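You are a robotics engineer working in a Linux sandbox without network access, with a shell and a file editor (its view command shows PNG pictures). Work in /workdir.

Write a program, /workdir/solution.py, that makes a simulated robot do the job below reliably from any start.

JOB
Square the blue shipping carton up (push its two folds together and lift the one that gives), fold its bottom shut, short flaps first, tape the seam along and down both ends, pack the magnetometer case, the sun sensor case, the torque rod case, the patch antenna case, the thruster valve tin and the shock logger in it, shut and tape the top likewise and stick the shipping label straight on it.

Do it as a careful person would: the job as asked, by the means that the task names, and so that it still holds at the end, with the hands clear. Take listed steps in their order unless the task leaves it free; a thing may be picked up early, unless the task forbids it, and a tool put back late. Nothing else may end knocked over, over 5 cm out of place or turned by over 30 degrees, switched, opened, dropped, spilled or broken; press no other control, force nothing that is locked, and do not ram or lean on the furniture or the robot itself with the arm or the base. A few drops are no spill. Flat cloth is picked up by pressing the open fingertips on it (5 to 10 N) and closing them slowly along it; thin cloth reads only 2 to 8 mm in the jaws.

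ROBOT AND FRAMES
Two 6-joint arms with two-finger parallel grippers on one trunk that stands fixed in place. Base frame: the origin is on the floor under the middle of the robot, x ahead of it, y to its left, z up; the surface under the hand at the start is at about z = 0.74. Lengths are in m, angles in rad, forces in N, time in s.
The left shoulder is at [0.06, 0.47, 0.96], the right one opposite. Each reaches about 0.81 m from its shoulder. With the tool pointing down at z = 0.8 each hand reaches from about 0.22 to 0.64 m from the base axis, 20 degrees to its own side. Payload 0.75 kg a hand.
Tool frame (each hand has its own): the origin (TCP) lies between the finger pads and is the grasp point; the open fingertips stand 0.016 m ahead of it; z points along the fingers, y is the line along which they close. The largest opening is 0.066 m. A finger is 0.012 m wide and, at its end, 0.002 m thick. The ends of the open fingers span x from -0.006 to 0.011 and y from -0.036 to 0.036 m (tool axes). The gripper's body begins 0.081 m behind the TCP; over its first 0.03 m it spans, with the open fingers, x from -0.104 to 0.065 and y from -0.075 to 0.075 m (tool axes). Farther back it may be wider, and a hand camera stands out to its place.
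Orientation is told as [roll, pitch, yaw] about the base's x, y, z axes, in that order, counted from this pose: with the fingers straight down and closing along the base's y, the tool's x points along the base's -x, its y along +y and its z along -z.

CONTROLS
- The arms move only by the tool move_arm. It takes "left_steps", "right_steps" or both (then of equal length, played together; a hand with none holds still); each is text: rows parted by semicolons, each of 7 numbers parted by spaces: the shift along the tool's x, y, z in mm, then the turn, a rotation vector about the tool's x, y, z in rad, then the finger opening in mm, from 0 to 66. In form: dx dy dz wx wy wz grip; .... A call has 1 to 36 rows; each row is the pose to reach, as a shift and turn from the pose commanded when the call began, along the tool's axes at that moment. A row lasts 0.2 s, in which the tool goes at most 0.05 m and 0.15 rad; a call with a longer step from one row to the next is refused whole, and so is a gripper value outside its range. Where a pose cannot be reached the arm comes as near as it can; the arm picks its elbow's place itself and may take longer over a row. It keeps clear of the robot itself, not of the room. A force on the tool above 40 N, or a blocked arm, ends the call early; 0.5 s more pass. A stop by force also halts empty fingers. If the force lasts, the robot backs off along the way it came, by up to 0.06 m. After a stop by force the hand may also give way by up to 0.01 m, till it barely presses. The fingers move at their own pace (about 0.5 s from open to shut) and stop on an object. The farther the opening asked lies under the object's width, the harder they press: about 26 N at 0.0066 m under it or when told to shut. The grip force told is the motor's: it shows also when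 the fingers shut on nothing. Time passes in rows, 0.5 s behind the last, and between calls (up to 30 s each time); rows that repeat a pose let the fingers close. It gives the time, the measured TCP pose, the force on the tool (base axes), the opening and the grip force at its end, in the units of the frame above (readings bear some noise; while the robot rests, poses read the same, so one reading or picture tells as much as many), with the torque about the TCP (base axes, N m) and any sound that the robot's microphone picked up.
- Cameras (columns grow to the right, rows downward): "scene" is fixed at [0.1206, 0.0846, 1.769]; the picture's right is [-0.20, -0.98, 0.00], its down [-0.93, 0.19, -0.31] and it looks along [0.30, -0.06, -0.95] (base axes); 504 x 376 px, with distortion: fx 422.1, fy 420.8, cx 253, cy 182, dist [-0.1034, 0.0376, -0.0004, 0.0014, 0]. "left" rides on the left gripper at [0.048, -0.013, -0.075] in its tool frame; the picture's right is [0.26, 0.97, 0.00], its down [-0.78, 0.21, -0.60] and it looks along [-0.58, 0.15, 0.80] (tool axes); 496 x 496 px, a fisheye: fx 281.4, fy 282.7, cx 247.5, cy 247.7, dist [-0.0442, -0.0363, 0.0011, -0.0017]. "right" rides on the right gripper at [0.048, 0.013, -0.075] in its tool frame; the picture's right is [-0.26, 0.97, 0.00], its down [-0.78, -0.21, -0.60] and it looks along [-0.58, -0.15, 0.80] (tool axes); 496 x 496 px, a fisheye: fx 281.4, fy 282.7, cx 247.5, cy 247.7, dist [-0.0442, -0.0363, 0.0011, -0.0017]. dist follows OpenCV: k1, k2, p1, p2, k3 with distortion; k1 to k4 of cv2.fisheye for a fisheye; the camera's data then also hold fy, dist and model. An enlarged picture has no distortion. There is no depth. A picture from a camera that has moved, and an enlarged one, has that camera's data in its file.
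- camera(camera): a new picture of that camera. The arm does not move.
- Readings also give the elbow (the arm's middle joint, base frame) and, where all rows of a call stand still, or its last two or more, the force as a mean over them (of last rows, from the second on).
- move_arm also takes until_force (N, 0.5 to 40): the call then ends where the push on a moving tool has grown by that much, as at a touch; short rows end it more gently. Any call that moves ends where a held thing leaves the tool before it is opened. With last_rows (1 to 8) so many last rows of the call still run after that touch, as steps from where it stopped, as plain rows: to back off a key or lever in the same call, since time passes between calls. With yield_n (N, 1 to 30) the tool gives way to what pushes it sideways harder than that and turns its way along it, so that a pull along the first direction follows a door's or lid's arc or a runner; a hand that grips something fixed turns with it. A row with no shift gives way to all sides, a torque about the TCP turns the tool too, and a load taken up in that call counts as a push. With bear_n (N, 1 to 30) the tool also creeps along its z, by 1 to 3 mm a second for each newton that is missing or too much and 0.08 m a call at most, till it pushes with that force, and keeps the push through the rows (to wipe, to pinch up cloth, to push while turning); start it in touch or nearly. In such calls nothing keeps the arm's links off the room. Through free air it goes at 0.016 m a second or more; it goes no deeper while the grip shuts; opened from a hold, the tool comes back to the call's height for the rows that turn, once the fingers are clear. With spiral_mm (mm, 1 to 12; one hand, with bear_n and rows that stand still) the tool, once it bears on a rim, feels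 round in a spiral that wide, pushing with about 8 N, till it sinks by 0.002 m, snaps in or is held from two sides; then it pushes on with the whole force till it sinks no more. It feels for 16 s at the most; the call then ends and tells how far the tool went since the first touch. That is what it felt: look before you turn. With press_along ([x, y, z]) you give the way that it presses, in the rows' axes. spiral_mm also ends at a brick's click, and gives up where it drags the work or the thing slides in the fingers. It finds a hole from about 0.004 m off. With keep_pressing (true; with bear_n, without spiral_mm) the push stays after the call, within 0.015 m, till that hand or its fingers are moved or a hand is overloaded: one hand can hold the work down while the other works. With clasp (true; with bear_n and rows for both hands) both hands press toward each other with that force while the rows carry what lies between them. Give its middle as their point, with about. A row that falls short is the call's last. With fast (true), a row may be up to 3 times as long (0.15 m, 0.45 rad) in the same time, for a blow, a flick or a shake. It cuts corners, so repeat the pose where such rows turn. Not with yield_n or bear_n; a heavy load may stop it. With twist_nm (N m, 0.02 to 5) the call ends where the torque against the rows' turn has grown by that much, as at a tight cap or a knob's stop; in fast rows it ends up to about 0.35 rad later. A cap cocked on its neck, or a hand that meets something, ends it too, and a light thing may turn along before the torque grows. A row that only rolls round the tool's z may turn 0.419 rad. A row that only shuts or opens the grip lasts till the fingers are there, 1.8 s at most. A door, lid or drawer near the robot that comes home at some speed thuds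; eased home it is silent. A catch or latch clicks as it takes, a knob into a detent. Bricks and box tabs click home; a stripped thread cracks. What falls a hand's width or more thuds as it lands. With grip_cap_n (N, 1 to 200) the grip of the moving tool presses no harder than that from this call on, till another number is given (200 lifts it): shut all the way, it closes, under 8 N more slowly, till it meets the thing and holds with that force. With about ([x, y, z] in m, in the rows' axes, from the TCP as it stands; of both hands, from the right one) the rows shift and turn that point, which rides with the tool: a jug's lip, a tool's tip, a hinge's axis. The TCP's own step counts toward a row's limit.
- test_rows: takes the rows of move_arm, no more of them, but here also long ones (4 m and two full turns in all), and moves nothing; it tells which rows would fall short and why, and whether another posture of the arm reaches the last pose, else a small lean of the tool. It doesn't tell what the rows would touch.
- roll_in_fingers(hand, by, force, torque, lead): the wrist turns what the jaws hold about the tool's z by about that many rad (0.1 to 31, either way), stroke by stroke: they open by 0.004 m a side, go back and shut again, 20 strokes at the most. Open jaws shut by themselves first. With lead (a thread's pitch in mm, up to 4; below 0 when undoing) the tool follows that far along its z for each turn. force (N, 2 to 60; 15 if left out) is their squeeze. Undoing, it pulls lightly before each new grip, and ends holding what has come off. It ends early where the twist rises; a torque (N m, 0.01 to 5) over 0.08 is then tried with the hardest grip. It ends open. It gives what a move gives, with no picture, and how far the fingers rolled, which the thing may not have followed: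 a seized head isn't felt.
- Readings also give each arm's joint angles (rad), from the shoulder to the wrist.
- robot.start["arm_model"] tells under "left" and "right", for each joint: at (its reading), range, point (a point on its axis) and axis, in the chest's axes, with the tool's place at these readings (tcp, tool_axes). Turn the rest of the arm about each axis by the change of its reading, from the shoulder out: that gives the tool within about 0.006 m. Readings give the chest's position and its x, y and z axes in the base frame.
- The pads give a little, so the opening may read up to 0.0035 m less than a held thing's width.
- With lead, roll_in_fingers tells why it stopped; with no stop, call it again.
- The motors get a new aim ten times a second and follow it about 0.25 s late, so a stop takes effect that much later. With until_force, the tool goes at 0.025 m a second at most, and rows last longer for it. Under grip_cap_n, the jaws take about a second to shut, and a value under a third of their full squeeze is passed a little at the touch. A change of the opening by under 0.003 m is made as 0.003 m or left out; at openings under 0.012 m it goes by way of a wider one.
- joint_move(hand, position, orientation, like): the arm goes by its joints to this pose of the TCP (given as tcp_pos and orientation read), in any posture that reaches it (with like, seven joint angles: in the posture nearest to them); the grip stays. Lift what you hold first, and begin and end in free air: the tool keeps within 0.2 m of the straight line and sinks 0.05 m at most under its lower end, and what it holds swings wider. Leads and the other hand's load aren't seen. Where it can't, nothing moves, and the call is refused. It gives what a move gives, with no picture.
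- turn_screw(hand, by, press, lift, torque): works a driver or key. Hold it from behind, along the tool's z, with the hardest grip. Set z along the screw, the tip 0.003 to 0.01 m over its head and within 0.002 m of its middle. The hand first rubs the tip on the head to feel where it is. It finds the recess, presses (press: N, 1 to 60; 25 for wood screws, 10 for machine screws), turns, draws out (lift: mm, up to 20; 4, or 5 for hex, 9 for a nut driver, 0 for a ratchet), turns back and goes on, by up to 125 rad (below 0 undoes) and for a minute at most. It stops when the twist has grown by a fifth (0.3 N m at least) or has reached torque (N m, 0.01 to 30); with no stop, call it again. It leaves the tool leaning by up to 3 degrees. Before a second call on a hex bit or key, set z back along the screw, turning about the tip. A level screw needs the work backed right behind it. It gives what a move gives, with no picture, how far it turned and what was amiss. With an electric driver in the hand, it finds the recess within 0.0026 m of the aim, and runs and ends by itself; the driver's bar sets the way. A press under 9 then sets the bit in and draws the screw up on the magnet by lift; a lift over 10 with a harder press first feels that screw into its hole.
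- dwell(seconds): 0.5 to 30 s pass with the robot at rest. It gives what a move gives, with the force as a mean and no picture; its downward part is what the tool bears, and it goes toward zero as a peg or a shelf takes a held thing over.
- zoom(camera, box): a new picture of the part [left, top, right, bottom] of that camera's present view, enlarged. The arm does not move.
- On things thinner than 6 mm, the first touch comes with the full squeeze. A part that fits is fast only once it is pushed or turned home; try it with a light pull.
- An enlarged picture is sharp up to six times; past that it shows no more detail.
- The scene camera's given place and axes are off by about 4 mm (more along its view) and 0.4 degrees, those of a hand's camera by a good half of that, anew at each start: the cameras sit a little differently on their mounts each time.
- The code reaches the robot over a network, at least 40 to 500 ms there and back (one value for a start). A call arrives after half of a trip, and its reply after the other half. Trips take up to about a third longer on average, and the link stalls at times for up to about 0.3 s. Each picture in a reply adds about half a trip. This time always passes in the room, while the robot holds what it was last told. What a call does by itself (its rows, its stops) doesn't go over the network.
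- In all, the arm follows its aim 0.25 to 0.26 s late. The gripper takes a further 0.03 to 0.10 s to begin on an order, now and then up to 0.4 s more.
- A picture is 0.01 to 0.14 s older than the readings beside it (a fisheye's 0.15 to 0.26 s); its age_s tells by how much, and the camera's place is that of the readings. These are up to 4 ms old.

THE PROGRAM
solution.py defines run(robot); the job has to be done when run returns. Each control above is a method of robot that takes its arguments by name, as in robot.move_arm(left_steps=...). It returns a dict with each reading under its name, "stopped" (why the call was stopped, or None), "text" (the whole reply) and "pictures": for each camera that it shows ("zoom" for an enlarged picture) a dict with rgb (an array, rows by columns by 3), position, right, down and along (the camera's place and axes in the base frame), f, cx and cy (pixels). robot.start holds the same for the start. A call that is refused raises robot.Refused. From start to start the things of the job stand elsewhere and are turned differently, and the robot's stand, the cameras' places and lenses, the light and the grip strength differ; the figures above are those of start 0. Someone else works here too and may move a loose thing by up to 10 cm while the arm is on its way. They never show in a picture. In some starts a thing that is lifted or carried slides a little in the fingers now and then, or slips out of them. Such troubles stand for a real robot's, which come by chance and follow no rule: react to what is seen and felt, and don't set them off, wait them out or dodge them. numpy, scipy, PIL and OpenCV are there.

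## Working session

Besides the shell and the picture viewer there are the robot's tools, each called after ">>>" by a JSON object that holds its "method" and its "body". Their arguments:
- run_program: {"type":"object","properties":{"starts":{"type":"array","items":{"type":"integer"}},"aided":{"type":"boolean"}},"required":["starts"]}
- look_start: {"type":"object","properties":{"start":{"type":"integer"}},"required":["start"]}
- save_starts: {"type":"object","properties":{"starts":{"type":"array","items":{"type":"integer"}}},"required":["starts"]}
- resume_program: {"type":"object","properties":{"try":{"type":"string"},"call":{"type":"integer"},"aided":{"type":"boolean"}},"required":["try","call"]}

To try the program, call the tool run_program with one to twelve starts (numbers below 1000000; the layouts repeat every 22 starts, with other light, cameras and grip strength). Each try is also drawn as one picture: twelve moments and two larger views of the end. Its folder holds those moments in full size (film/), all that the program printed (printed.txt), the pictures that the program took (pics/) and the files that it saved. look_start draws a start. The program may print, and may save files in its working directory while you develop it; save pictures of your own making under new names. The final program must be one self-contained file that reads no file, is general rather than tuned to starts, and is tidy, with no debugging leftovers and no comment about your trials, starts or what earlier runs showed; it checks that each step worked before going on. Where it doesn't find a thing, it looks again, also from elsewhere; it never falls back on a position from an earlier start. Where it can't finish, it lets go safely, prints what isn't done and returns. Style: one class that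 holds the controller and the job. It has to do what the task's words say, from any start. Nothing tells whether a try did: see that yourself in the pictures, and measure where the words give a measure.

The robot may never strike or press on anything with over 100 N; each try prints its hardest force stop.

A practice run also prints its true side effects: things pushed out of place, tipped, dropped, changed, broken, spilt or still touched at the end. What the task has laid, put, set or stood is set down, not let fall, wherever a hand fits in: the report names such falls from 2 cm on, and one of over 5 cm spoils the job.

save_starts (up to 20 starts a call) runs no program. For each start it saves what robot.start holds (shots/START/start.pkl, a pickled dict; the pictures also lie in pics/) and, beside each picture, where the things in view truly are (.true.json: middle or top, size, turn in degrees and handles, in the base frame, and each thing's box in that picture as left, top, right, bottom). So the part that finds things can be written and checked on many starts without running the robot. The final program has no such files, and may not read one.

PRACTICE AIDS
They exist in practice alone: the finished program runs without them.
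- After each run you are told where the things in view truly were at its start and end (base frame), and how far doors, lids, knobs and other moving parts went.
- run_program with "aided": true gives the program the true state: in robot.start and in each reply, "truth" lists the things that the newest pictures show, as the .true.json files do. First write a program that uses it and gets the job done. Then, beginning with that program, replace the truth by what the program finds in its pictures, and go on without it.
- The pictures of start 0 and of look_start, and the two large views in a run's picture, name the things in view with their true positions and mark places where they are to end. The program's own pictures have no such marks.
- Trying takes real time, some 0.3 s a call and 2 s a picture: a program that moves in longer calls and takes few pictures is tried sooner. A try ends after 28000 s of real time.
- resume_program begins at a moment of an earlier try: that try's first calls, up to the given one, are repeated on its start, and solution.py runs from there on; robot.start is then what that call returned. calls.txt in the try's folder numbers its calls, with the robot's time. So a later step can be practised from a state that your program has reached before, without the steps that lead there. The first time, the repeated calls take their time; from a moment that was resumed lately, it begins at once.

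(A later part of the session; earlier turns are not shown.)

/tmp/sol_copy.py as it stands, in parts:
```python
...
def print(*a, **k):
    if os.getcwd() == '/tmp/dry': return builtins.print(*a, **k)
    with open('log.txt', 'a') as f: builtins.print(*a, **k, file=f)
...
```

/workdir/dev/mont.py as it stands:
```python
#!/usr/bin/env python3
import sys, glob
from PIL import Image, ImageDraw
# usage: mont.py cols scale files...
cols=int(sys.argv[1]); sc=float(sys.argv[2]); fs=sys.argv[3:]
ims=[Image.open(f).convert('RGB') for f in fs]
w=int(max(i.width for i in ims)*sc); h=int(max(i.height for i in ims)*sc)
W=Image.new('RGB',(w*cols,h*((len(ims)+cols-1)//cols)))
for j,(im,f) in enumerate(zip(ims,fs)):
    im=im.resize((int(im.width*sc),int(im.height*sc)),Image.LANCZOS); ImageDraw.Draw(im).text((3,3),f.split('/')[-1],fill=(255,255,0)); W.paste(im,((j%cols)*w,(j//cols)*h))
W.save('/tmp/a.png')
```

```bash
cd /workdir; awk '/checkpoint s2/{p=1} p' runs/147_start205/log.txt | cut -c1-220 | head -120
```

```text
checkpoint s2 call 47
== 3 square the carton up
  [48] fit carton scene 0.99 [0.436 0.008 0.747] 124.7 [ 2.  0.  0. -0.  0.] 
  easiest take the magnetometer case ['T', 0.05, 0] {'l': (0.86, [-0.7, 0.1, 2.2, 0.0, 0.8, -0.9])}
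  easiest take the sun sensor case ['T', 0.045, 0] {'l': (0.98, [-0.2, 0.7, 1.3, 0.0, 1.2, -1.8])}
  easiest take the torque rod case ['T', 0.028, 0] {'l': (0.81, [-0.5, 0.9, 0.9, 0.0, 1.3, -1.8])}
  easiest take the patch antenna case ['T', 0.052, -24] {'l': (0.59, [-0.5, 0.8, 1.2, 0.0, 0.8, 0.3])}
  easiest take the thruster valve tin ['T', 0.048, 0] {'l': (0.98, [0.0, 0.1, 2.2, 0.0, 0.8, 1.6])}
  easiest take the shock logger ['T', 0.036, 0] {'l': (0.99, [-0.4, -0.0, 2.4, 0.0, 0.8, -1.5])}
  easiest reach the folds [0.035, 28, -45, 0, 0, 0] {'l': (0.99, [-0.7, 0.3, 2.3, -0.9, 0.5, 0.3])}
  easiest reach the folds [0.035, 28, -45, 0, 0, 0] {'r': (0.46, [0.4, 0.7, 1.4, 0.6, 0.8, 0.2])}
  [52] fit carton left 0.98 [0.435 0.007 0.747] 124.9 [ 2. -0.  0. -0.  0.] [ 0.6  0.1  0.3 -1.3 -4.2  1.8]
  [54] fit carton right 1.01 [0.435 0.007 0.747] 124.7 [ 2. -0.  0. -0.  0.] [-1.1 -0.9  0.5  4.6 -2.4  1.6]
[55] t=96 mv | l [0.283 0.166 0.746] e[ 1 -1  0] F[-2  3  3] g0.0/25 | r [ 0.533 -0.176  0.757] e[-1  0 -1] F[-3 -1  3] g36.0
[56] t=98 mv | l [0.283 0.166 0.741] e[ 2 -1  0] F[-2  3  3] g0.0/25 | r [ 0.534 -0.175  0.755] e[1 2 5] F[-9 -4  8] g36.0
[57] t=99 mv | l [0.283 0.166 0.739] e[ 2 -2  0] F[-4  4  6] g0.0/25 | r [ 0.536 -0.174  0.755] e[2 2 7] F[-8 -3  8] g36.0
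[58] t=100 mv | l [0.284 0.165 0.739] e[ 2 -2  2] F[-6  8 12] g0.0/25 | r [ 0.54  -0.173  0.756] e[ 6  3 10] F[-3 -1  9] g36.0
[59] t=102 mv | l [0.287 0.158 0.743] e[0 0 0] F[-3  3  2] g0.0/24 | r [ 0.529 -0.169  0.758] e[ 1 -1  0] F[ 8  2 -4] g36.0
[60] t=104 mv | l [0.292 0.155 0.745] e[-13  11 -13] F[-14  21  -3] g0.0/25 | r [ 0.524 -0.17   0.756] e[ 25 -33   1] F[  8 -18   4] g37.8/6
[61] t=108 mv | l [0.289 0.158 0.744] e[-12  10 -10] F[-9 12  0] g0.0/25 | r [ 0.519 -0.161  0.82 ] e[ 25 -29   4] F[  8 -16  -1] g37.4/5
[62] t=110 mv | l [0.292 0.155 0.745] e[-15  13 -15] F[-16  22  -6] g0.0/25 | r [ 0.518 -0.169  0.812] e[ 36 -46   1] F[ 15 -22   4] g38.5/8
[63] t=113 mv | l [0.291 0.155 0.745] e[-7  5 -7] F[-6  9 -4] g0.0/26 | r [ 0.526 -0.167  0.757] e[ 15 -18   1] F[  0 -10   1] g37.1/3
[64] t=116 mv | l [0.271 0.185 0.744] e[ 1  2 -1] F[ 2 -3 -4] g0.0/27 | r [ 0.545 -0.192  0.755] e[0 0 2] F[-7 -3  3] g36.0
  [65] fit carton scene 0.99 [0.411 0.035 0.747] 122.3 [ 2. -0.  0.  0.  0.] 
[66] t=124 mv | l [0.27  0.186 0.744] e[0 2 0] F[ 2  0 -1] g0.0/27 | r [ 0.413 -0.019  0.767] e[11 12 42] F[ -7 -13  34] g35.3
[67] t=127 mv | l [0.267 0.201 0.752] e[ 8 -9  8] F[ 12 -19  -7] g0.0/27 | r [ 0.404 -0.008  0.766] e[ 2 23 42] F[-6  4 25] g33.1
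[68] t=132 mv | l [0.261 0.208 0.749] e[ 2 -2  5] F[ 2 -2 -2] g0.0/28 | r [ 0.513 -0.169  0.784] e[1 0 2] F[-7 -2  1] g36.0
[69] t=134 mv | l [0.254 0.218 0.746] e[ 1 -1  1] F[ 4 -3 -3] g0.0/28 | r [ 0.516 -0.169  0.757] e[4 0 3] F[-3 -1  2] g36.0
  [70] fit carton scene 0.97 [0.388 0.063 0.747] 120.0 [2. 0. 0. 0. 0.] 
[71] t=142 mv | l [0.252 0.22  0.746] e[-1  1  1] F[ 1  2 -1] g0.0/28 | r [0.39  0.007 0.766] e[12 12 43] F[ -7 -14  34] g35.6
[72] t=144 mv | l [0.25  0.235 0.752] e[ 7 -9  8] F[ 10 -17  -7] g0.0/28 | r [0.382 0.018 0.766] e[ 4 23 43] F[-5  4 26] g33.1
[73] t=149 mv | l [0.243 0.243 0.75 ] e[ 1 -1  5] F[ 1 -2  0] g0.0/29 | r [ 0.479 -0.145  0.78 ] e[-1  0 -2] F[ 5  3 -3] g36.0
[74] t=151 mv | l [0.238 0.252 0.747] e[0 0 2] F[ 2 -2 -3] g0.0/29 | r [ 0.478 -0.147  0.754] e[-2 -2  0] F[-8 -6  8] g36.0
  [75] fit carton scene 0.92 [0.363 0.09  0.747] 116.8 [2. 0. 0. 0. 0.] 
[76] t=159 mv | l [0.236 0.254 0.747] e[-2  1  2] F[ 0  3 -1] g0.0/29 | r [0.362 0.034 0.766] e[11 14 44] F[ -6 -14  34] g35.6
[77] t=161 mv | l [0.238 0.269 0.752] e[ 9 -9  8] F[ 11 -19  -3] g0.0/28 | r [0.355 0.044 0.766] e[ 3 24 44] F[-5  4 24] g33.1
[78] t=166 mv | l [0.23  0.276 0.749] e[ 1 -2  5] F[ 4 -3  0] g0.0/29 | r [ 0.444 -0.123  0.781] e[-1  0 -1] F[ 6  4 -4] g36.0
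[79] t=171 mv | l [0.206 0.322 0.828] e[-2  1 -1] F[ 4 -3 -3] g0.0/25 | r [ 0.467 -0.167  0.861] e[1 1 0] F[-1  0 -3] g36.0
  [82] fit carton scene 0.40 [0.384 0.096 0.747] 114.9 [ 6. -0.  0. -0.  0.] 
  [82] fit carton scene 0.71 [0.359 0.151 0.817] 114.5 [ 7. -0. -0.  0.  0.] 
  [82] fit carton scene 0.73 [0.359 0.151 0.798] 114.7 [ 7. -0. -0.  0.  0.] 
  [82] fit carton scene 0.47 [0.376 0.115 0.773] 114.4 [ 6.  0. -0.  0.  0.] 
  [82] fit carton scene 0.40 [0.38  0.104 0.747] 114.7 [ 6. -0.  0. -1.  0.] 
  [82] fit carton scene 0.40 [0.309 0.163 0.828] 115.2 [95.  0.  0.  0.  0.] 
NOTE slide_flat [0.359 0.151]
NOTE to [0.359 0.151]
Mishap: there is no room to reach the folds.
  [84] fit carton scene 0.74 [0.36  0.152 0.754] 114.4 [ 5. -0.  0. -0.  0.] 
  [84] fit carton scene 0.36 [0.34  0.19  0.817] 114.7 [60.  0.  1. -0.  0.] 
  [84] fit carton scene 0.71 [0.359 0.151 0.798] 114.6 [ 6. -0.  0.  0.  0.] 
  [84] fit carton scene 0.72 [0.359 0.152 0.773] 114.3 [ 5. -0. -0.  0.  0.] 
  [84] fit carton scene 0.72 [0.359 0.152 0.747] 114.4 [ 5. -0. -0.  0.  0.] 
  [84] fit carton scene 0.16 [0.325 0.222 0.829] 115.3 [92.  0.  0. -0.  0.] 
NOTE slide_flat [0.36  0.152]
NOTE to [0.36  0.152]
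  easiest reach the folds [0.035, 28, -45, 0, 0, 0] {'l': (0.12, [-0.2, 0.1, 2.6, -0.8, 0.7, 0.9])}
  easiest reach the folds [0.035, 28, -45, 0, 0, 0] {'r': (0.78, [0.8, 0.6, 1.6, 0.4, 0.6, 0.9])}
  [88] fit carton left 0.22 [0.355 0.152 0.754] 117.9 [ 4.  0. -0.  1.  0.] [ 0.6 -0.1  0.1 -1.6 -3.9  2. ]
  [90] fit carton right 0.72 [0.36  0.148 0.754] 115.9 [ 5.  0.  0. -0.  0.] [-1.1 -0.7  0.5  4.4 -2.4  1.6]
[91] t=202 STOP stopped in row 9 (left hand): the force on the tool passed its limit at 48 N (the readings are from  | l [0.224 0.328 0.755] e[-9 -2 10] F[-3  0  5] g0.0/25 | r [ 0.43  -0.051  0.764] e[ 1 -3  6] F[0 0 0]
[93] t=204 mv | l [0.223 0.327 0.756] e[ 0 -1  0] F[-2  2  4] g0.0 | r [ 0.431 -0.051  0.764] e[1 0 0] F[2 2 0] g36.0
[94] t=206 STOP stopped in row 8 (left hand): the force on the tool passed its limit at 45 N (the readings are from  | l [0.221 0.326 0.754] e[-12  -4  13] F[-2  1 12] g0.0 | r [ 0.434 -0.048  0.765] e[ 5  1 15] F[-2 -2 
[96] t=208 mv | l [0.221 0.326 0.754] e[ 0 -1  0] F[-2  0  5] g0.0 | r [ 0.434 -0.047  0.765] e[0 1 0] F[-2 -1  0] g36.0
[97] t=210 STOP stopped in row 10 (left hand): the force on the tool passed its limit at 43 N (the readings are from | l [0.219 0.324 0.753] e[-14  -5  14] F[-2  0 10] g0.0 | r [ 0.434 -0.047  0.764] e[ 5  2 16] F[1 1 2]
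[99] t=212 mv | l [0.218 0.324 0.753] e[-1 -1  0] F[-2 -1  3] g0.0 | r [ 0.434 -0.047  0.764] e[0 0 0] F[-2 -3  0] g36.0
[100] t=214 STOP stopped in row 6 (left hand): the force on the tool passed its limit at 48 N (the readings are from  | l [0.217 0.323 0.752] e[-17  -7  15] F[ 0  1 12] g0.0 | r [ 0.436 -0.046  0.763] e[ 7  3 17] F[1 1 3
[102] t=216 mv | l [0.216 0.322 0.752] e[-1 -1  0] F[-3  1  6] g0.0 | r [ 0.436 -0.046  0.763] e[0 0 0] F[-2 -1  0] g36.0
[103] t=218 STOP stopped in row 6 (left hand): the force on the tool passed its limit at 46 N (the readings are from  | l [0.215 0.323 0.75 ] e[-23   2   7] F[ 2  0 11] g0.0 | r [ 0.432 -0.047  0.769] e[ 8 -9  3] F[1 0 1
[105] t=220 mv | l [0.215 0.323 0.75 ] e[0 0 0] F[2 4 9] g0.0 | r [ 0.432 -0.047  0.769] e[0 0 0] F[-2 -2 -2] g36.0
[106] t=222 mv | l [0.216 0.341 0.75 ] e[-9 -7  6] F[-5 -9 16] g0.0 | r [ 0.438 -0.062  0.759] e[0 4 5] F[1 2 1] g36.0
  [107] fit carton scene 0.45 [0.366 0.149 0.754] 115.1 [5. 0. 0. 0. 0.] 
SHORT 108 ["left hand out of reach, approached as far as the arm can: row 7 (row 7: the arm would meet the robot's body; short by 0.007 m and 0.0 rad)"]
[110] t=226 mv | l [0.215 0.354 0.771] e[1 0 0] F[ 0 -2 -1] g0.0 | r [ 0.445 -0.081  0.781] e[0 0 1] F[-1 -1 -1] g36.0
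  [113] fit carton scene 0.77 [0.36  0.152 0.751] 116.5 [ 5. -0.  0.  0.  0.] 
  [113] fit carton scene 0.36 [0.339 0.19  0.817] 116.3 [61.  0.  0.  0.  0.] 
  [113] fit carton scene 0.74 [0.359 0.152 0.798] 116.4 [ 6. -0. -0. -0.  0.] 
  [113] fit carton scene 0.76 [0.36  0.152 0.773] 116.5 [ 5. -0. -0. -0.  0.] 
  [113] fit carton scene 0.78 [0.36  0.152 0.747] 116.4 [ 5. -0. -0. -0.  0.] 
  [113] fit carton scene 0.15 [0.32  0.229 0.829] 117.1 [88.  0.  0. -0.  0.] 
NOTE slide_flat [0.36  0.152]
NOTE to [0.36  0.152]
Mishap: there is no room to reach the folds.
  [114] fit carton scene 0.79 [0.36  0.151 0.751] 116.5 [ 5. -0.  0.  0.  0.] 
NOTE slide_flat [0.36  0.151]
NOTE to [0.36  0.151]
Mishap: there is no room to reach the folds.
  [115] fit carton scene 0.82 [0.36  0.151 0.751] 116.4 [ 4. -0.  0. -0.  0.] 
NOTE slide_flat [0.36  0.151]
NOTE to [0.36  0.151]
Mishap: there is no room to reach the folds.
 truth None 
checkpoint s3 call 115
NOT DONE square the carton up
 truth None 
[115] t=236 end | l [0.15  0.613 1.046] e[-1  2  3] F[ 1  1 -2] g0.0 | r [ 0.151 -0.611  1.042] e[ 0  0 -1] F[ 3 -2  2] g36.0
```

```bash
cd /workdir/runs/147_start205; ls; ls film pics | head -70; cat /workdir/src/30_motion.py
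```

```text
calls.txt
edge.png
f0006_carton.png
f0007_instruction.png
f0010_carton.png
f0013_carton.png
f0016_carton.png
f0019_carton.png
f0023_carton.png
f0026_carton.png
f0029_carton.png
f0032_carton.png
f0037_magnetometer.png
f0038_sun.png
f0039_torque.png
f0040_patch.png
f0041_thruster.png
f0042_shock.png
f0044_tape.png
f0045_shipping.png
f0046_magnetometer.png
f0046_patch.png
f0046_shock.png
f0046_sun.png
f0046_tape.png
f0046_thruster.png
f0046_torque.png
f0047_magnetometer.png
f0048_carton.png
f0052_carton.png
f0054_carton.png
f0065_carton.png
f0070_carton.png
f0075_carton.png
f0082_carton.png
f0084_carton.png
f0088_carton.png
f0090_carton.png
f0107_carton.png
f0113_carton.png
f0114_carton.png
f0115_carton.png
film
film.png
log.txt
pics
printed.txt
s0.pkl
s1.pkl
s2.pkl
s3.pkl
solution.py
film:
00_0s.png
01_19s.png
02_33s.png
03_52s.png
04_73s.png
05_90s.png
06_102s.png
07_124s.png
08_149s.png
09_180s.png
10_206s.png
11_239s.png

pics:
000_left.json
000_left.png
000_right.json
000_right.png
000_scene.json
000_scene.png
007_zoom.json
007_zoom.png
008_zoom.json
008_zoom.png
009_zoom.json
009_zoom.png
013_zoom.json
013_zoom.png
017_zoom.json
017_zoom.png
020_zoom.json
020_zoom.png
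024_zoom.json
024_zoom.png
030_zoom.json
030_zoom.png
034_zoom.json
034_zoom.png
037_zoom.json
037_zoom.png
041_zoom.json
041_zoom.png
044_zoom.json
044_zoom.png
045_zoom.json
045_zoom.png
046_zoom.json
046_zoom.png
047_zoom.json
047_zoom.png
048_zoom.json
048_zoom.png
049_zoom.json
049_zoom.png
050_zoom.json
050_zoom.png
051_zoom.json
051_zoom.png
052_zoom.json
052_zoom.png
054_zoom.json
054_zoom.png
055_zoom.json
055_zoom.png
056_zoom.json
056_zoom.png
057_zoom.json
057_zoom.png
058_zoom.json

class Packer:
    """The controller and the job."""

    def __init__(self, robot):
        self.robot, self.reading, self.heard, self.stopped = robot, robot.start, [], None
        self.lenses = robot.start["pictures"]
        self.mounts = {hand: inverse(self.read_pose(hand)) @ camera_pose(self.lenses[hand]) for hand in HANDS}

        # The estimate, its covariance, and for each thing that lies about the pose from which its part is counted.
        self.state = np.zeros(sum(len(spread) for spread in SPREADS.values()))
        self.doubt = np.diag(np.concatenate(list(SPREADS.values())) ** 2)
        self.base = {}
        self.fixtures = {"platform": PLATFORM, "table": box((0.7, 0, TABLE - 0.1), (1.1, 2.4, 0.2))}
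        self.edge, self.gun_place, self.lower_flaps, self.fallen = WORKTOP[0][0], None, 0, set()

        # For each hand: its last command, the joint angles meant by that, and the way each joint last turned.
        self.sent, self.joints, self.side = {}, {}, {}
        self.parks = {hand: self.parking(hand, side) for hand, side in SIDES}
        self.grip, self.load = dict.fromkeys(HANDS, OPEN), dict.fromkeys(HANDS, NO_LOAD)

        # For each hand what it holds, by name and as balls; for each such thing the hand's pose on it, and its place.
        self.holding, self.held = dict.fromkeys(HANDS), {hand: [] for hand in HANDS}
        self.holds, self.taken_from = {GUN: GUN_HOLD}, {}

        # What planning has chosen: how easy its last choice is, and how the hands are held at the folds and the label.
        self.ease, self.stance, self.skew, self.amends, self.peeled = 0, {}, 0, pose(), None
        self.random = np.random.default_rng(0)
        for hand in HANDS:
            self.hold_still(hand)

    # ------------------------------------------------------------ moving

    def call(self, control, **arguments):
        """Use a control of the robot, and keep its readings and the sounds that it tells of."""
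        reply = getattr(self.robot, control)(**arguments)
        if "left_tcp_pos" in reply:
            self.reading = reply
        self.heard += re.findall(r"\b(?:rip|snap|thud)\b", reply["text"])
        return reply

    def read_pose(self, hand):
        R = Rotation.from_euler("xyz", self.reading[hand + "_orientation"]).as_matrix() @ FINGERS_DOWN
        return backed(pose(self.reading[hand + "_tcp_pos"], R), -TIP)

    def read_joints(self, hand):
        q = np.delete(self.reading[hand + "_joint angles"], 2) * JOINT_SIGN[hand]
        exact = solve(hand, self.read_pose(hand), q)
        return q if exact is None else exact

    def hold_still(self, hand):
        """Command the hand to stay where it is, so that the pose that further rows start from is known."""
        q = self.joints[hand] = self.read_joints(hand)
        self.side[hand] = np.zeros(6)
        self.sent[hand] = forward(hand, q + drag(hand, q, self.side[hand], self.load[hand]))
        T = backed(self.sent[hand], TIP)
        self.call("joint_move", hand=hand, position=T[:3, 3].tolist(),
                  orientation=Rotation.from_matrix(T[:3, :3] @ FINGERS_DOWN).as_euler("xyz").tolist(),
                  like=np.insert(q * JOINT_SIGN[hand], 2, 0).tolist())

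    def offsets(self, hand):
        """By how much the joints' true angles differ from their readings."""
        return self.state[PART["zero", hand]] + self.state[PART["play", hand]]

    def at(self, hand):
        """Where the hand truly is."""
        return forward(hand, self.read_joints(hand) + self.offsets(hand))

    def aim(self, hand):
        """Where the hand was last told to be."""
        return forward(hand, self.joints[hand] + self.offsets(hand))

    def lag(self, hand):
        """How far something holds the fingertips off their aim."""
        return self.at(hand)[:3, 3] - self.aim(hand)[:3, 3]

    def gap(self, hand):
        return self.reading[hand + "_finger_gap"]

    def send(self, rows, **options):
        """Play rows of (joint angles, opening) for one hand or both. Tells whether they ran to their end."""
        aims = {}
        for hand in rows:
            aims[hand] = [(self.sent[hand], self.grip[hand])]
            for q, opening in rows[hand]:
                self.side[hand] = np.clip(self.side[hand] + (q - self.joints[hand]) / 0.0015, -1, 1)
                self.joints[hand], self.grip[hand] = q, opening
                aims[hand].append((forward(hand, q + drag(hand, q, self.side[hand], self.load[hand])), opening))
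        fine = {hand: [] for hand in rows}
        for i in range(len(aims[hand]) - 1):
            steps = [apart(backed(a[i][0], TIP), backed(a[i + 1][0], TIP)) for a in aims.values()]
            parts = 1 + int((np.array(steps) / (0.048, 0.145)).max())
            for hand, a in aims.items():
                fine[hand] += [(blend(a[i][0], a[i + 1][0], (k + 1) / parts), a[i + 1][1]) for k in range(parts)]
        for first in range(0, len(fine[hand]), 36):
            text = {}
            for hand in rows:
                origin, lines = inverse(backed(self.sent[hand], TIP)), []
                for T, opening in fine[hand][first:first + 36]:
                    step = origin @ backed(T, TIP)
                    numbers = [*step[:3, 3] * 1000, *rotvec(step[:3, :3]), min(opening, OPEN) * 1000]
                    lines.append(" ".join(f"{n:.5f}" for n in numbers))
                    self.sent[hand] = T
                text[hand + "_steps"] = "; ".join(lines)
            reply = self.call("move_arm", **text, **options)
            self.stopped, short = reply["stopped"], "out of reach" in reply["text"]
            for hand in HANDS if self.stopped else rows if short else ():
                self.hold_still(hand)
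            for hand, name in self.holding.items():
                if name and ("left the tool" in str(self.stopped) if name == LABEL else self.gap(hand) < 0.008):
                    self.lose(hand)
            if self.stopped or short:
                return False
        return True

    def move(self, paths, speed=0.15, rest=0, **options):
        """Lead one hand or both through key poses, each a pose or a pair of pose and opening."""
        keys = {}
        for hand, path in paths.items():
            keys[hand] = [(self.aim(hand), self.grip[hand])]
            for key in path if isinstance(path, list) else [path]:
                keys[hand].append(key if isinstance(key, tuple) else (key, keys[hand][-1][1]))
        rows = {hand: [(self.joints[hand], None)] for hand in paths}
        for i in range(len(keys[hand]) - 1):
            steps = np.array([apart(k[i][0], k[i + 1][0]) for k in keys.values()])
            parts = 1 + int((steps / (0.2 * speed, min(0.125, 1.2 * speed))).max())
            for part in range(parts):
                goals = {hand: self.joints_for(hand, blend(k[i][0], k[i + 1][0], (part + 1) / parts), rows[hand][-1][0])
                         for hand, k in keys.items()}
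                shoulder = max(abs(q[1] - rows[hand][-1][0][1]) for hand, q in goals.items())
                for hand, q in goals.items():
                    between = np.linspace(rows[hand][-1][0], q, 2 + int(shoulder / (0.4 * speed + 0.002)))
                    rows[hand] += [(q, keys[hand][i + 1][1]) for q in between[1:]]
        return self.send({hand: r[1:] + r[-1:] * rest for hand, r in rows.items()}, **options)

    def joints_for(self, hand, T, near):
        """What the joints have to read for the hand to be at a pose, or as near as it gets to one just out of reach."""
        T = shifted(T, unit(SHOULDER[hand] - backed(T, HAND)[:3, 3]) * np.clip(0.004 - spare_reach(hand, T), 0, 0.008))
        q = solve(hand, T, near + self.offsets(hand))
        if q is None:
            raise Failed(f"the {hand} hand can't reach {np.round(T[:3, 3], 2)}")
        return q - self.offsets(hand)

    def pressing(self, hand, T, force):
        """The aim that makes the soft arm push with a force while its fingertips are at a pose."""
        q = solve(hand, T, self.posture(hand))
        if q is None:
            return T
        _, points, axes = chain(hand, q)
        return forward(hand, q + COMPLIANCE * (np.cross(T[:3, 3] - points, force) * axes).sum(1))

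    def set_grip(self, openings, **options):
        return self.send({hand: [(self.joints[hand], g)] * 3 for hand, g in openings.items()}, **options)

    def hold(self, hand, name, hold):
        """Note that a hand, at a pose in a thing's frame, has taken that thing up."""
        self.holding[hand], self.holds[name] = name, hold
        self.held[hand] = [balls_round(placed(inverse(hold), SHAPES[name]))]
        self.taken_from.setdefault(name, self.where(name))
        del self.base[name]

    def lose(self, hand):
        """Note that what a hand held has slipped out, and break the step off."""
        name = self.holding[hand]
        self.expect(name, resting_on(self.at(hand) @ inverse(self.holds[name]), self.taken_from[name]))
        self.fallen.add(name)
        self.let_go(hand, 0.04)
        raise Failed(f"the {name} slipped out of the {hand} hand")

    def let_go(self, hand, opening):
        self.taken_from.pop(self.holding[hand], None)
        self.holding[hand], self.held[hand], self.load[hand] = None, [], NO_LOAD
        self.set_grip({hand: opening}, grip_cap_n=200)

    # ------------------------------------------------------------ finding a way

    def surroundings(self, *but):
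        """The boxes of all that is known to stand about, save the things named."""
        return np.vstack([boxes for name, boxes in self.fixtures.items() if name not in but]
                         + [self.boxes(name) for name in self.base if name not in but])

    def posture(self, hand):
        """The true joint angles that the arm was last told to take."""
        return self.joints[hand] + self.offsets(hand)

    def room(self, hand, *but, opening=None, laden=True):
        """A function of the arm's joint angles: its gap to all but the things named. An arm named counts as parked."""
        boxes, other = self.surroundings(*but), OTHER[hand]
        posture = self.parks[other] if other in but else self.posture(other)
        other = arm_balls(other, posture, self.grip[other], *self.held[other])

        def gap(q):
            balls = arm_balls(hand, q, self.grip[hand] if opening is None else opening, *self.held[hand] * laden)
            return min(clearance(balls, boxes), (cdist(balls[:, :3], other[:, :3]) - balls[:, 3:] - other[:, 3]).min())
        return gap

    def way(self, hand, goal, opening, margin):
        """The shortest clear way to some joint angles that is found among postures round its two ends."""
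        start, gap = self.posture(hand), self.room(hand, opening=opening)
        ends = [(forward(hand, q), q, gap(q)) for q in (start, goal)]

        def clear(q):
            T = forward(hand, q)
            needed = min(margin, *[own - 0.004 + 6 * margin * np.dot(apart(T, end), (1, 0.1)) for end, _, own in ends])
            return joint_room(q) > 0.03 and gap(q) > needed

        def stops():
            for end, q, _ in ends:
                for by in (0.06, 0.12, 0.2):
                    for T in (backed(end, by), shifted(end, UP * by), shifted(backed(end, by), UP * by)):
                        yield solve(hand, T, q)
            for _ in range(60):
                q = start + (goal - start) * self.random.random()
                q[:3] += (self.parks[hand] - q)[:3] * self.random.random(3) ** 2
                yield q + self.random.normal(0, 0.2, 6)

        nodes, checked, more = [start, goal], {}, stops()
        while True:
            cost = cdist(np.multiply(nodes, SWING), np.multiply(nodes, SWING)) + 0.05
            for pair, good in checked.items():
                cost[pair] *= good
            before, route = dijkstra(cost, indices=0, return_predecessors=True)[1], [1]
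            while route[0] > 0:
                route.insert(0, before[route[0]])
            if route[0] < 0:
                fresh = [q for q in more if q is not None and clear(q)]
                if not fresh:
                    return None
                nodes += fresh
                continue
            for pair in zip(route, route[1:]):
                if pair not in checked:
                    checked[pair] = all(map(clear, np.linspace(*[nodes[i] for i in pair], 3 + int(cost[pair] / 0.02))))
                if not checked[pair]:
                    break
            else:
                return [nodes[i] for i in route]

    def travel(self, hand, goal, opening=None, near=None, speed=0.2):
        """Take the hand through free air to a pose or to joint angles."""
        q = goal if np.ndim(goal) == 1 else solve(hand, goal, near)
        opening = self.grip[hand] if opening is None else opening
        for _ in range(3):
            ways = (self.way(hand, q, opening, margin) for margin in (0.035, 0.025, 0.018, 0.012) if q is not None)
            way = next(filter(None, ways), None)
            if not way:
                raise Failed(f"there is no clear way for the {hand} hand")
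            self.forget(("play", hand))
            rows = []
            for a, b in zip(way, way[1:]):
                poses = [forward(hand, between) for between in np.linspace(a, b, 9)]
                parts = 1 + int(8 * (np.array(list(map(apart, poses, poses[1:]))) / (0.2 * speed, 0.65 * speed)).max())
                rows += [(between - self.offsets(hand), opening) for between in np.linspace(a, b, parts + 1)[1:]]
            if self.send({hand: rows}) and np.abs(self.read_joints(hand) - self.joints[hand]).max() < 1:
                return
            if self.stopped:
                break
            self.hold_still(hand)
        raise Failed(f"the {hand} hand was stopped on its way")

    def parking(self, hand, side):
        """Joint angles with which an arm is folded up at its side, and hides little from the scene camera."""
        eye = camera_pose(self.lenses[SCENE])[:3, 3]
        rays = unit(level_grid((0.27, -0.62), (0.75, 0.53), 0.03, TABLE).reshape(-1, 1, 3) - eye)

        def hidden(q):
            balls = arm_balls(hand, q, OPEN)
            return (np.linalg.norm(np.cross(rays, balls[:, :3] - eye), axis=2) < balls[:, 3]).any(1).mean()

        return min((vec(side * turn, -0.75, 2.2, 0, 1.55, 0) for turn in (1, 1.5)), key=lambda q: hidden(q) // 0.02)

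    def park(self, *hands):
        """Take arms to their sides, out of the way and out of the scene camera's view."""
        for hand in hands:
            if np.abs(self.joints[hand] - self.parks[hand]).max() > 0.2:
                self.travel(hand, self.parks[hand])

    def easiest(self, what, choices, paths, *but, least=0, most=0.9, **hand_as):
        """Of several choices the one whose paths, given for each hand, are easiest; the earlier of equal ones.

        Gives that choice and, for each hand, the joint angles to begin with; self.ease tells how easy it is.
        """
        gaps = {hand: self.room(hand, *HANDS, *but, **hand_as) for hand in HANDS}
        self.ease, best = least, None
        for choice in choices:
            if self.ease >= most:
                break
            tried = {hand: rehearse(hand, poses, gaps[hand], least=self.ease) for hand, poses in paths(choice).items()}
            ease = min(most, *[ease for ease, _ in tried.values()])
            if ease > self.ease * (1.05 if best else 1):
                self.ease, best = ease, (choice, {hand: q for hand, (_, q) in tried.items()})
        if not best:
            raise Failed(f"there is no room to {what}")
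        return best

    def ease_of(self, *searches, most=0.9):
        """How easy the hardest of several things is, each given as the choices and paths for easiest()."""
        try:
            for choices, paths, opening in searches:
                self.easiest("", choices, paths, CARTON, opening=opening, most=most)
                most = self.ease
        except Failed:
            return 0
        return most
```

```bash
cd /workdir/runs/147_start205; python3 /workdir/dev/mont.py 2 1.4 film/05_90s.png film/06_102s.png film/07_124s.png film/08_149s.png
```

```text
(no output)
```

View /tmp/a.png

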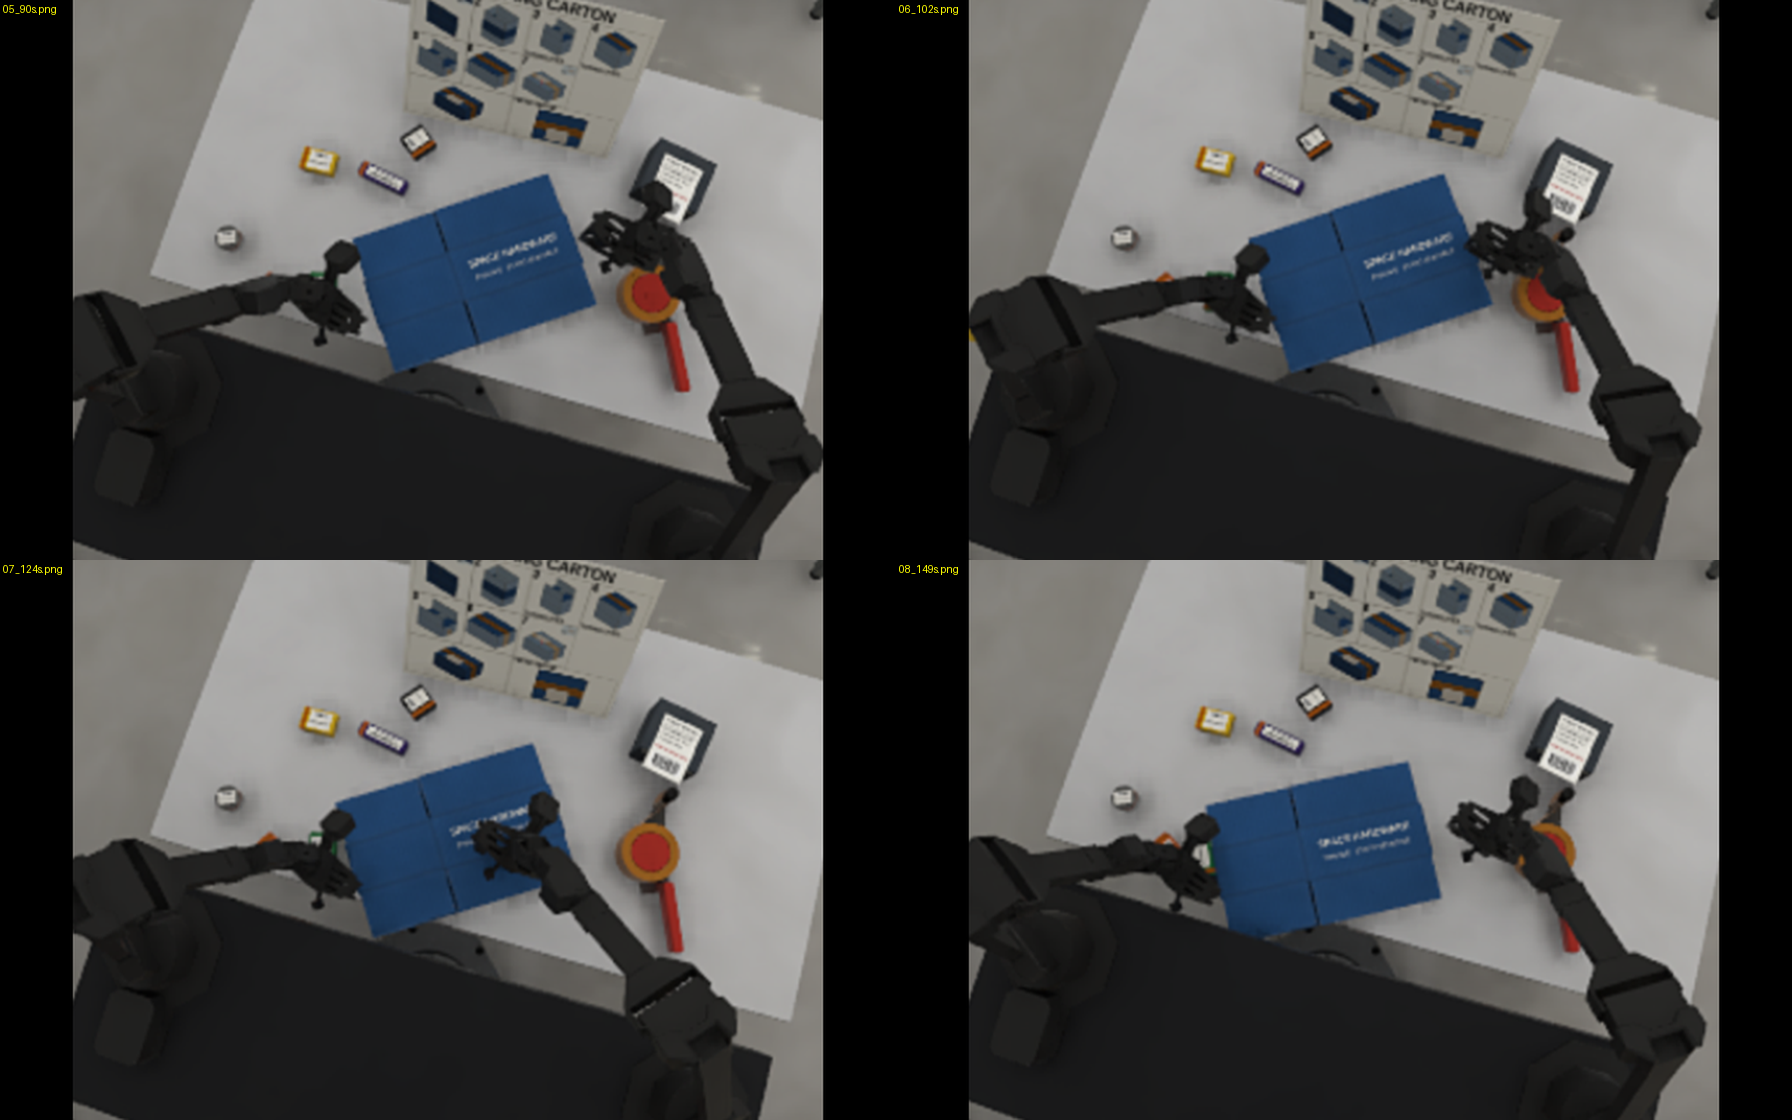

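```bash
cd /workdir; grep -n "^LENGTH\|^CARD\|^ASTRIDE\|DEPTH =\|HEIGHT" src/00_head.py src/05_shapes.py | head; cat > dev/sq.py <<'E'
import glob,re,sys,collections
rows=[]
for f in sorted(glob.glob('/workdir/runs/*_start*/log.txt')):
    run=int(f.split('/')[-2].split('_')[0])
    if run<int(sys.argv[1]): continue
    t=open(f).read()
    m=re.search(r'== 3 square.*?(checkpoint s3|\Z)',t,re.S)
    if not m: continue
    s=m.group(0)
    ch=re.findall(r"easiest reach the folds \[([^\]]*)\] \{'(.)': \(([\d.]+)",s)
    yaw=re.search(r'fit carton scene [\d.]+ \[([^\]]*)\] ([-\d.]+)',s)
    lifts=[(c,h,e) for c,h,e in ch if c.split(', ')[-1]=='0']
    nmv=len(re.findall(r'^\[\d+\] t=',s,re.M))
    hold=len(re.findall(r'F\[[ \-\d]+ (?:2[4-9]|3\d)\] g3',s))
    first=[(c.split(', ')[0],c.split(', ')[1],c.split(', ')[2],e) for c,h,e in lifts[-2:]]
    print(f.split('/')[-2],yaw.group(2) if yaw else '',first,'nplan',len(lifts)//2,'mv',nmv,'stops',s.count('STOP'),'mishap',s.count('Mishap'))
E
python3 dev/sq.py 113 | cut -c1-170
```

```text
src/05_shapes.py:82:CARD, LENGTH, WIDTH, FLAP = 0.0035, 0.24, 0.17, 0.0855
src/05_shapes.py:86:ASTRIDE, CLASP = 0.036, 0.06  # the openings with which the fingers span a fold and hold the carton
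src/05_shapes.py:148:HEIGHTS = {GUN: 0.029, LABEL: 0.075, BOARD: 0.002, **{name: size[2] / 2 for name, size in ITEMS.items()}}
113_start100 90.1 [('0', '28', '0', '0.99'), ('0.035', '28', '0', '0.99')] nplan 1 mv 16 stops 0 mishap 0
113_start101 90.1 [('0', '28', '0', '0.91'), ('0.035', '28', '0', '0.99')] nplan 2 mv 21 stops 0 mishap 0
113_start102 104.7 [('0', '28', '0', '0.99'), ('0.035', '20', '-45', '0.74')] nplan 1 mv 16 stops 0 mishap 0
113_start103 87.8 [('-0.035', '28', '0', '0.99'), ('0.035', '28', '0', '0.99')] nplan 2 mv 45 stops 0 mishap 0
113_start104 97.3 [('0', '28', '0', '0.99'), ('0', '28', '0', '0.99')] nplan 1 mv 40 stops 0 mishap 0
113_start105 102.0 [('0', '28', '0', '0.99'), ('0', '20', '0', '0.94')] nplan 1 mv 16 stops 0 mishap 0
113_start106 88.7 [('0', '28', '0', '0.99'), ('0', '28', '0', '0.99')] nplan 1 mv 16 stops 0 mishap 0
113_start107 89.9 [('0', '28', '0', '0.99'), ('0.035', '28', '0', '0.99')] nplan 1 mv 16 stops 0 mishap 0
113_start110 84.6 [('0', '28', '0', '0.99'), ('0.035', '28', '0', '0.99')] nplan 1 mv 17 stops 1 mishap 0
113_start118 90.6 [('0', '28', '0', '0.99'), ('0.035', '28', '-45', '0.88')] nplan 1 mv 16 stops 0 mishap 0
113_start20 104.1 [('0', '28', '-25', '0.92'), ('0', '28', '0', '0.99')] nplan 12 mv 80 stops 1 mishap 4
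113_start21 74.0 [('0.035', '28', '0', '0.99'), ('0', '28', '0', '0.99')] nplan 1 mv 8 stops 1 mishap 4
118_start20 104.1 [] nplan 0 mv 1 stops 0 mishap 0
119_start20 104.1 [('0', '28', '0', '0.99'), ('0', '28', '0', '0.99')] nplan 2 mv 37 stops 1 mishap 0
120_start20 104.1 [('0', '28', '0', '0.99'), ('0', '28', '0', '0.99')] nplan 1 mv 27 stops 0 mishap 0
121_start21 74.0 [('0.035', '28', '0', '0.99'), ('0', '28', '0', '0.99')] nplan 1 mv 18 stops 0 mishap 0
125_start120 96.3 [('0', '28', '0', '0.99'), ('0.035', '28', '0', '0.99')] nplan 1 mv 18 stops 0 mishap 0
125_start121 89.5 [('0', '28', '0', '0.99'), ('0', '28', '0', '0.99')] nplan 1 mv 18 stops 0 mishap 0
125_start122 90.0 [('0', '28', '0', '0.99'), ('0.035', '28', '0', '0.99')] nplan 1 mv 18 stops 0 mishap 0
125_start123 89.9 [('0', '28', '0', '0.94'), ('0.035', '28', '0', '0.99')] nplan 1 mv 18 stops 0 mishap 0
125_start124 105.0 [('0', '28', '0', '0.99'), ('0.035', '20', '-45', '0.79')] nplan 1 mv 18 stops 0 mishap 0
125_start125 87.8 [('-0.035', '28', '-45', '0.71'), ('0.035', '28', '0', '0.99')] nplan 2 mv 26 stops 0 mishap 0
125_start126 97.4 [('0', '28', '0', '0.99'), ('0', '28', '0', '0.99')] nplan 1 mv 18 stops 0 mishap 0
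125_start127 102.1 [('0', '28', '0', '0.99'), ('0', '20', '0', '0.94')] nplan 1 mv 18 stops 0 mishap 0
125_start128 88.7 [('0', '28', '0', '0.99'), ('0', '28', '0', '0.99')] nplan 1 mv 18 stops 0 mishap 0
125_start129 89.9 [('0', '28', '0', '0.99'), ('0.035', '28', '0', '0.99')] nplan 1 mv 18 stops 0 mishap 0
125_start130 104.0 [('0', '28', '0', '0.99'), ('0', '28', '0', '0.99')] nplan 1 mv 26 stops 0 mishap 0
125_start131 73.7 [('0.035', '28', '0', '0.99'), ('0', '28', '0', '0.99')] nplan 2 mv 26 stops 0 mishap 0
133_start132 84.5 [('0', '28', '0', '0.99'), ('0.035', '28', '0', '0.99')] nplan 1 mv 18 stops 0 mishap 0
133_start133 93.1 [('0', '28', '0', '0.99'), ('0.035', '28', '-25', '0.99')] nplan 1 mv 18 stops 0 mishap 0
133_start134 77.1 [('0', '28', '0', '0.99'), ('0', '28', '0', '0.99')] nplan 1 mv 18 stops 0 mishap 0
133_start135 89.9 [('0', '28', '0', '0.99'), ('0.035', '28', '0', '0.99')] nplan 1 mv 18 stops 0 mishap 0
133_start136 103.1 [('0', '28', '0', '0.99'), ('0.035', '28', '0', '0.99')] nplan 1 mv 18 stops 0 mishap 0
133_start137 91.8 [('0.035', '28', '0', '0.99'), ('0', '28', '0', '0.99')] nplan 1 mv 18 stops 0 mishap 0
133_start138 95.3 [('-0.035', '28', '0', '0.98'), ('0.035', '28', '-25', '0.99')] nplan 1 mv 18 stops 0 mishap 0
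133_start139 124.8 [('0.035', '28', '-45', '0.99'), ('0.035', '28', '-45', '0.45')] nplan 1 mv 18 stops 0 mishap 0
133_start140 90.6 [('0', '28', '0', '0.99'), ('0.035', '28', '-45', '0.87')] nplan 1 mv 18 stops 0 mishap 0
133_start141 106.7 [('-0.035', '28', '0', '0.99'), ('0.035', '20', '-45', '0.81')] nplan 1 mv 18 stops 0 mishap 0
133_start142 96.2 [('0', '28', '0', '0.99'), ('0.035', '28', '0', '0.99')] nplan 1 mv 18 stops 0 mishap 0
133_start143 89.7 [('0', '28', '0', '0.99'), ('0', '28', '0', '0.99')] nplan 1 mv 18 stops 0 mishap 0
139_start1013 93.3 [('0', '28', '0', '0.99'), ('0.035', '28', '-25', '0.99')] nplan 1 mv 18 stops 0 mishap 0
139_start1026 104.7 [('0', '28', '0', '0.99'), ('0.035', '20', '-45', '0.6')] nplan 1 mv 18 stops 0 mishap 0
139_start1029 102.2 [('0', '28', '0', '0.99'), ('0', '20', '0', '0.98')] nplan 1 mv 18 stops 0 mishap 4
139_start1038 102.8 [('0', '28', '0', '0.99'), ('0', '28', '-25', '0.99')] nplan 1 mv 18 stops 0 mishap 0
139_start1053 89.6 [('0', '28', '0', '0.99'), ('0.035', '28', '0', '0.99')] nplan 1 mv 18 stops 0 mishap 0
139_start1061 91.6 [('0.035', '28', '0', '0.99'), ('0', '28', '0', '0.99')] nplan 1 mv 18 stops 0 mishap 0
139_start1077 73.4 [('0.035', '28', '0', '0.99'), ('0.035', '20', '0', '0.68')] nplan 3 mv 35 stops 0 mishap 1
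139_start1084 95.3 [('-0.035', '28', '0', '0.98'), ('0.035', '28', '-25', '0.99')] nplan 1 mv 18 stops 0 mishap 0
139_start1096 88.8 [('0', '28', '0', '0.99'), ('0', '28', '0', '0.99')] nplan 1 mv 18 stops 0 mishap 0
139_start133 93.0 [('0', '28', '0', '0.99'), ('0.035', '28', '-25', '0.99')] nplan 2 mv 27 stops 0 mishap 1
141_start1029 102.1 [('0', '28', '0', '0.99'), ('0', '20', '0', '0.98')] nplan 1 mv 18 stops 0 mishap 0
141_start1034 84.4 [('0', '28', '0', '0.99'), ('0.035', '28', '0', '0.99')] nplan 1 mv 18 stops 0 mishap 0
141_start1038 102.9 [('0', '28', '0', '0.99'), ('0', '28', '-25', '0.99')] nplan 1 mv 18 stops 0 mishap 0
141_start1047 89.8 [('0', '28', '0', '0.86'), ('0.035', '28', '-45', '0.99')] nplan 2 mv 27 stops 0 mishap 1
141_start1061 91.7 [('0.035', '28', '0', '0.99'), ('0', '28', '0', '0.99')] nplan 1 mv 18 stops 0 mishap 0
141_start1064 90.6 [('0', '28', '0', '0.99'), ('0.035', '28', '-45', '0.88')] nplan 1 mv 18 stops 0 mishap 0
141_start1099 74.0 [('0.035', '28', '0', '0.99'), ('0', '28', '0', '0.99')] nplan 2 mv 26 stops 0 mishap 0
141_start138 95.4 [('-0.035', '28', '0', '0.87'), ('0.035', '28', '-25', '0.99')] nplan 1 mv 18 stops 0 mishap 0
142_start1064 90.6 [('0', '28', '0', '0.99'), ('0.035', '28', '-45', '0.87')] nplan 1 mv 18 stops 0 mishap 0
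142_start144 90.0 [('0', '28', '0', '0.99'), ('0.035', '28', '0', '0.99')] nplan 1 mv 18 stops 0 mishap 0
142_start145 90.5 [('0', '28', '0', '0.99'), ('0.035', '28', '0', '0.97')] nplan 1 mv 18 stops 0 mishap 0
142_start146 105.1 [('0', '28', '0', '0.99'), ('0.035', '20', '-45', '0.68')] nplan 1 mv 18 stops 0 mishap 0
142_start147 87.9 [('-0.035', '20', '0', '0.99'), ('0', '28', '0', '0.99')] nplan 2 mv 27 stops 0 mishap 1
142_start148 97.2 [('0', '28', '0', '0.99'), ('0', '28', '0', '0.99')] nplan 2 mv 30 stops 0 mishap 0
142_start149 102.0 [('0', '28', '0', '0.99'), ('0', '20', '0', '0.98')] nplan 1 mv 18 stops 0 mishap 0
142_start150 88.8 [('-0.035', '28', '0', '0.99'), ('0', '28', '0', '0.99')] nplan 2 mv 30 stops 0 mishap 0
142_start151 89.9 [('0', '28', '0', '0.99'), ('0.035', '28', '0', '0.99')] nplan 1 mv 18 stops 0 mishap 0
142_start152 103.9 [('0', '28', '0', '0.99'), ('0', '28', '0', '0.99')] nplan 1 mv 28 stops 0 mishap 0
142_start153 73.6 [('0.035', '28', '0', '0.99'), ('0', '28', '0', '0.99')] nplan 1 mv 18 stops 0 mishap 0
142_start154 84.4 [('0', '28', '0', '0.99'), ('0.035', '28', '0', '0.99')] nplan 1 mv 18 stops 0 mishap 0
144_start155 93.5 [('0', '28', '0', '0.99'), ('0.035', '28', '0', '0.99')] nplan 2 mv 30 stops 0 mishap 0
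144_start156 77.1 [('0', '28', '0', '0.99'), ('0', '28', '0', '0.99')] nplan 1 mv 18 stops 0 mishap 0
144_start157 90.0 [('0', '28', '0', '0.99'), ('0.035', '28', '0', '0.99')] nplan 1 mv 18 stops 0 mishap 0
144_start158 103.0 [('0', '28', '0', '0.99'), ('0.035', '28', '0', '0.98')] nplan 1 mv 18 stops 0 mishap 0
144_start159 91.6 [('0.035', '28', '0', '0.99'), ('0', '28', '0', '0.99')] nplan 1 mv 18 stops 0 mishap 0
144_start160 95.1 [('-0.035', '28', '0', '0.93'), ('0.035', '28', '-25', '0.99')] nplan 1 mv 18 stops 0 mishap 0
144_start161 124.9 [('0.035', '28', '-45', '0.99'), ('0.035', '28', '-45', '0.44')] nplan 1 mv 18 stops 0 mishap 0
144_start162 90.8 [('0', '28', '0', '0.99'), ('0.035', '28', '-45', '0.85')] nplan 1 mv 18 stops 0 mishap 0
144_start163 106.7 [('0', '28', '0', '0.86'), ('0.035', '20', '-45', '0.89')] nplan 1 mv 18 stops 0 mishap 0
144_start164 96.6 [('0', '28', '0', '0.99'), ('0.035', '28', '0', '0.99')] nplan 1 mv 18 stops 0 mishap 0
144_start165 89.7 [('0', '28', '0', '0.99'), ('0', '28', '0', '0.99')] nplan 1 mv 18 stops 0 mishap 0
144_start166 90.3 [('0', '28', '0', '0.99'), ('0.035', '28', '0', '0.99')] nplan 1 mv 18 stops 0 mishap 0
147_start167 90.5 [('0', '28', '0', '0.99'), ('0', '28', '0', '0.99')] nplan 4 mv 56 stops 2 mishap 0
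147_start168 105.0 [('0', '28', '0', '0.99'), ('0.035', '20', '-45', '0.71')] nplan 1 mv 18 stops 0 mishap 0
147_start169 87.7 [('-0.035', '28', '-45', '0.9'), ('0.035', '28', '0', '0.99')] nplan 2 mv 26 stops 0 mishap 0
147_start170 97.3 [('0', '28', '0', '0.99'), ('0', '28', '0', '0.99')] nplan 1 mv 18 stops 0 mishap 0
147_start171 101.9 [('0', '28', '0', '0.99'), ('0', '20', '0', '0.99')] nplan 1 mv 18 stops 0 mishap 0
147_start172 88.6 [('0', '28', '0', '0.99'), ('0', '28', '0', '0.99')] nplan 1 mv 18 stops 0 mishap 0
147_start173 89.8 [('0', '28', '0', '0.99'), ('0.035', '28', '0', '0.99')] nplan 1 mv 18 stops 0 mishap 0
147_start174 104.0 [('0', '28', '0', '0.99'), ('0', '28', '0', '0.99')] nplan 1 mv 26 stops 0 mishap 0
147_start175 73.9 [('0.035', '28', '0', '0.99'), ('0', '28', '0', '0.99')] nplan 1 mv 18 stops 0 mishap 0
147_start176 84.5 [('0', '28', '0', '0.99'), ('0.035', '28', '0', '0.99')] nplan 1 mv 18 stops 0 mishap 0
147_start183 124.8 [('0.035', '28', '-45', '0.99'), ('0.035', '28', '-45', '0.47')] nplan 1 mv 18 stops 0 mishap 0
147_start205 124.7 [('0.035', '28', '-45', '0.12'), ('0.035', '28', '-45', '0.78')] nplan 2 mv 34 stops 5 mishap 4
```

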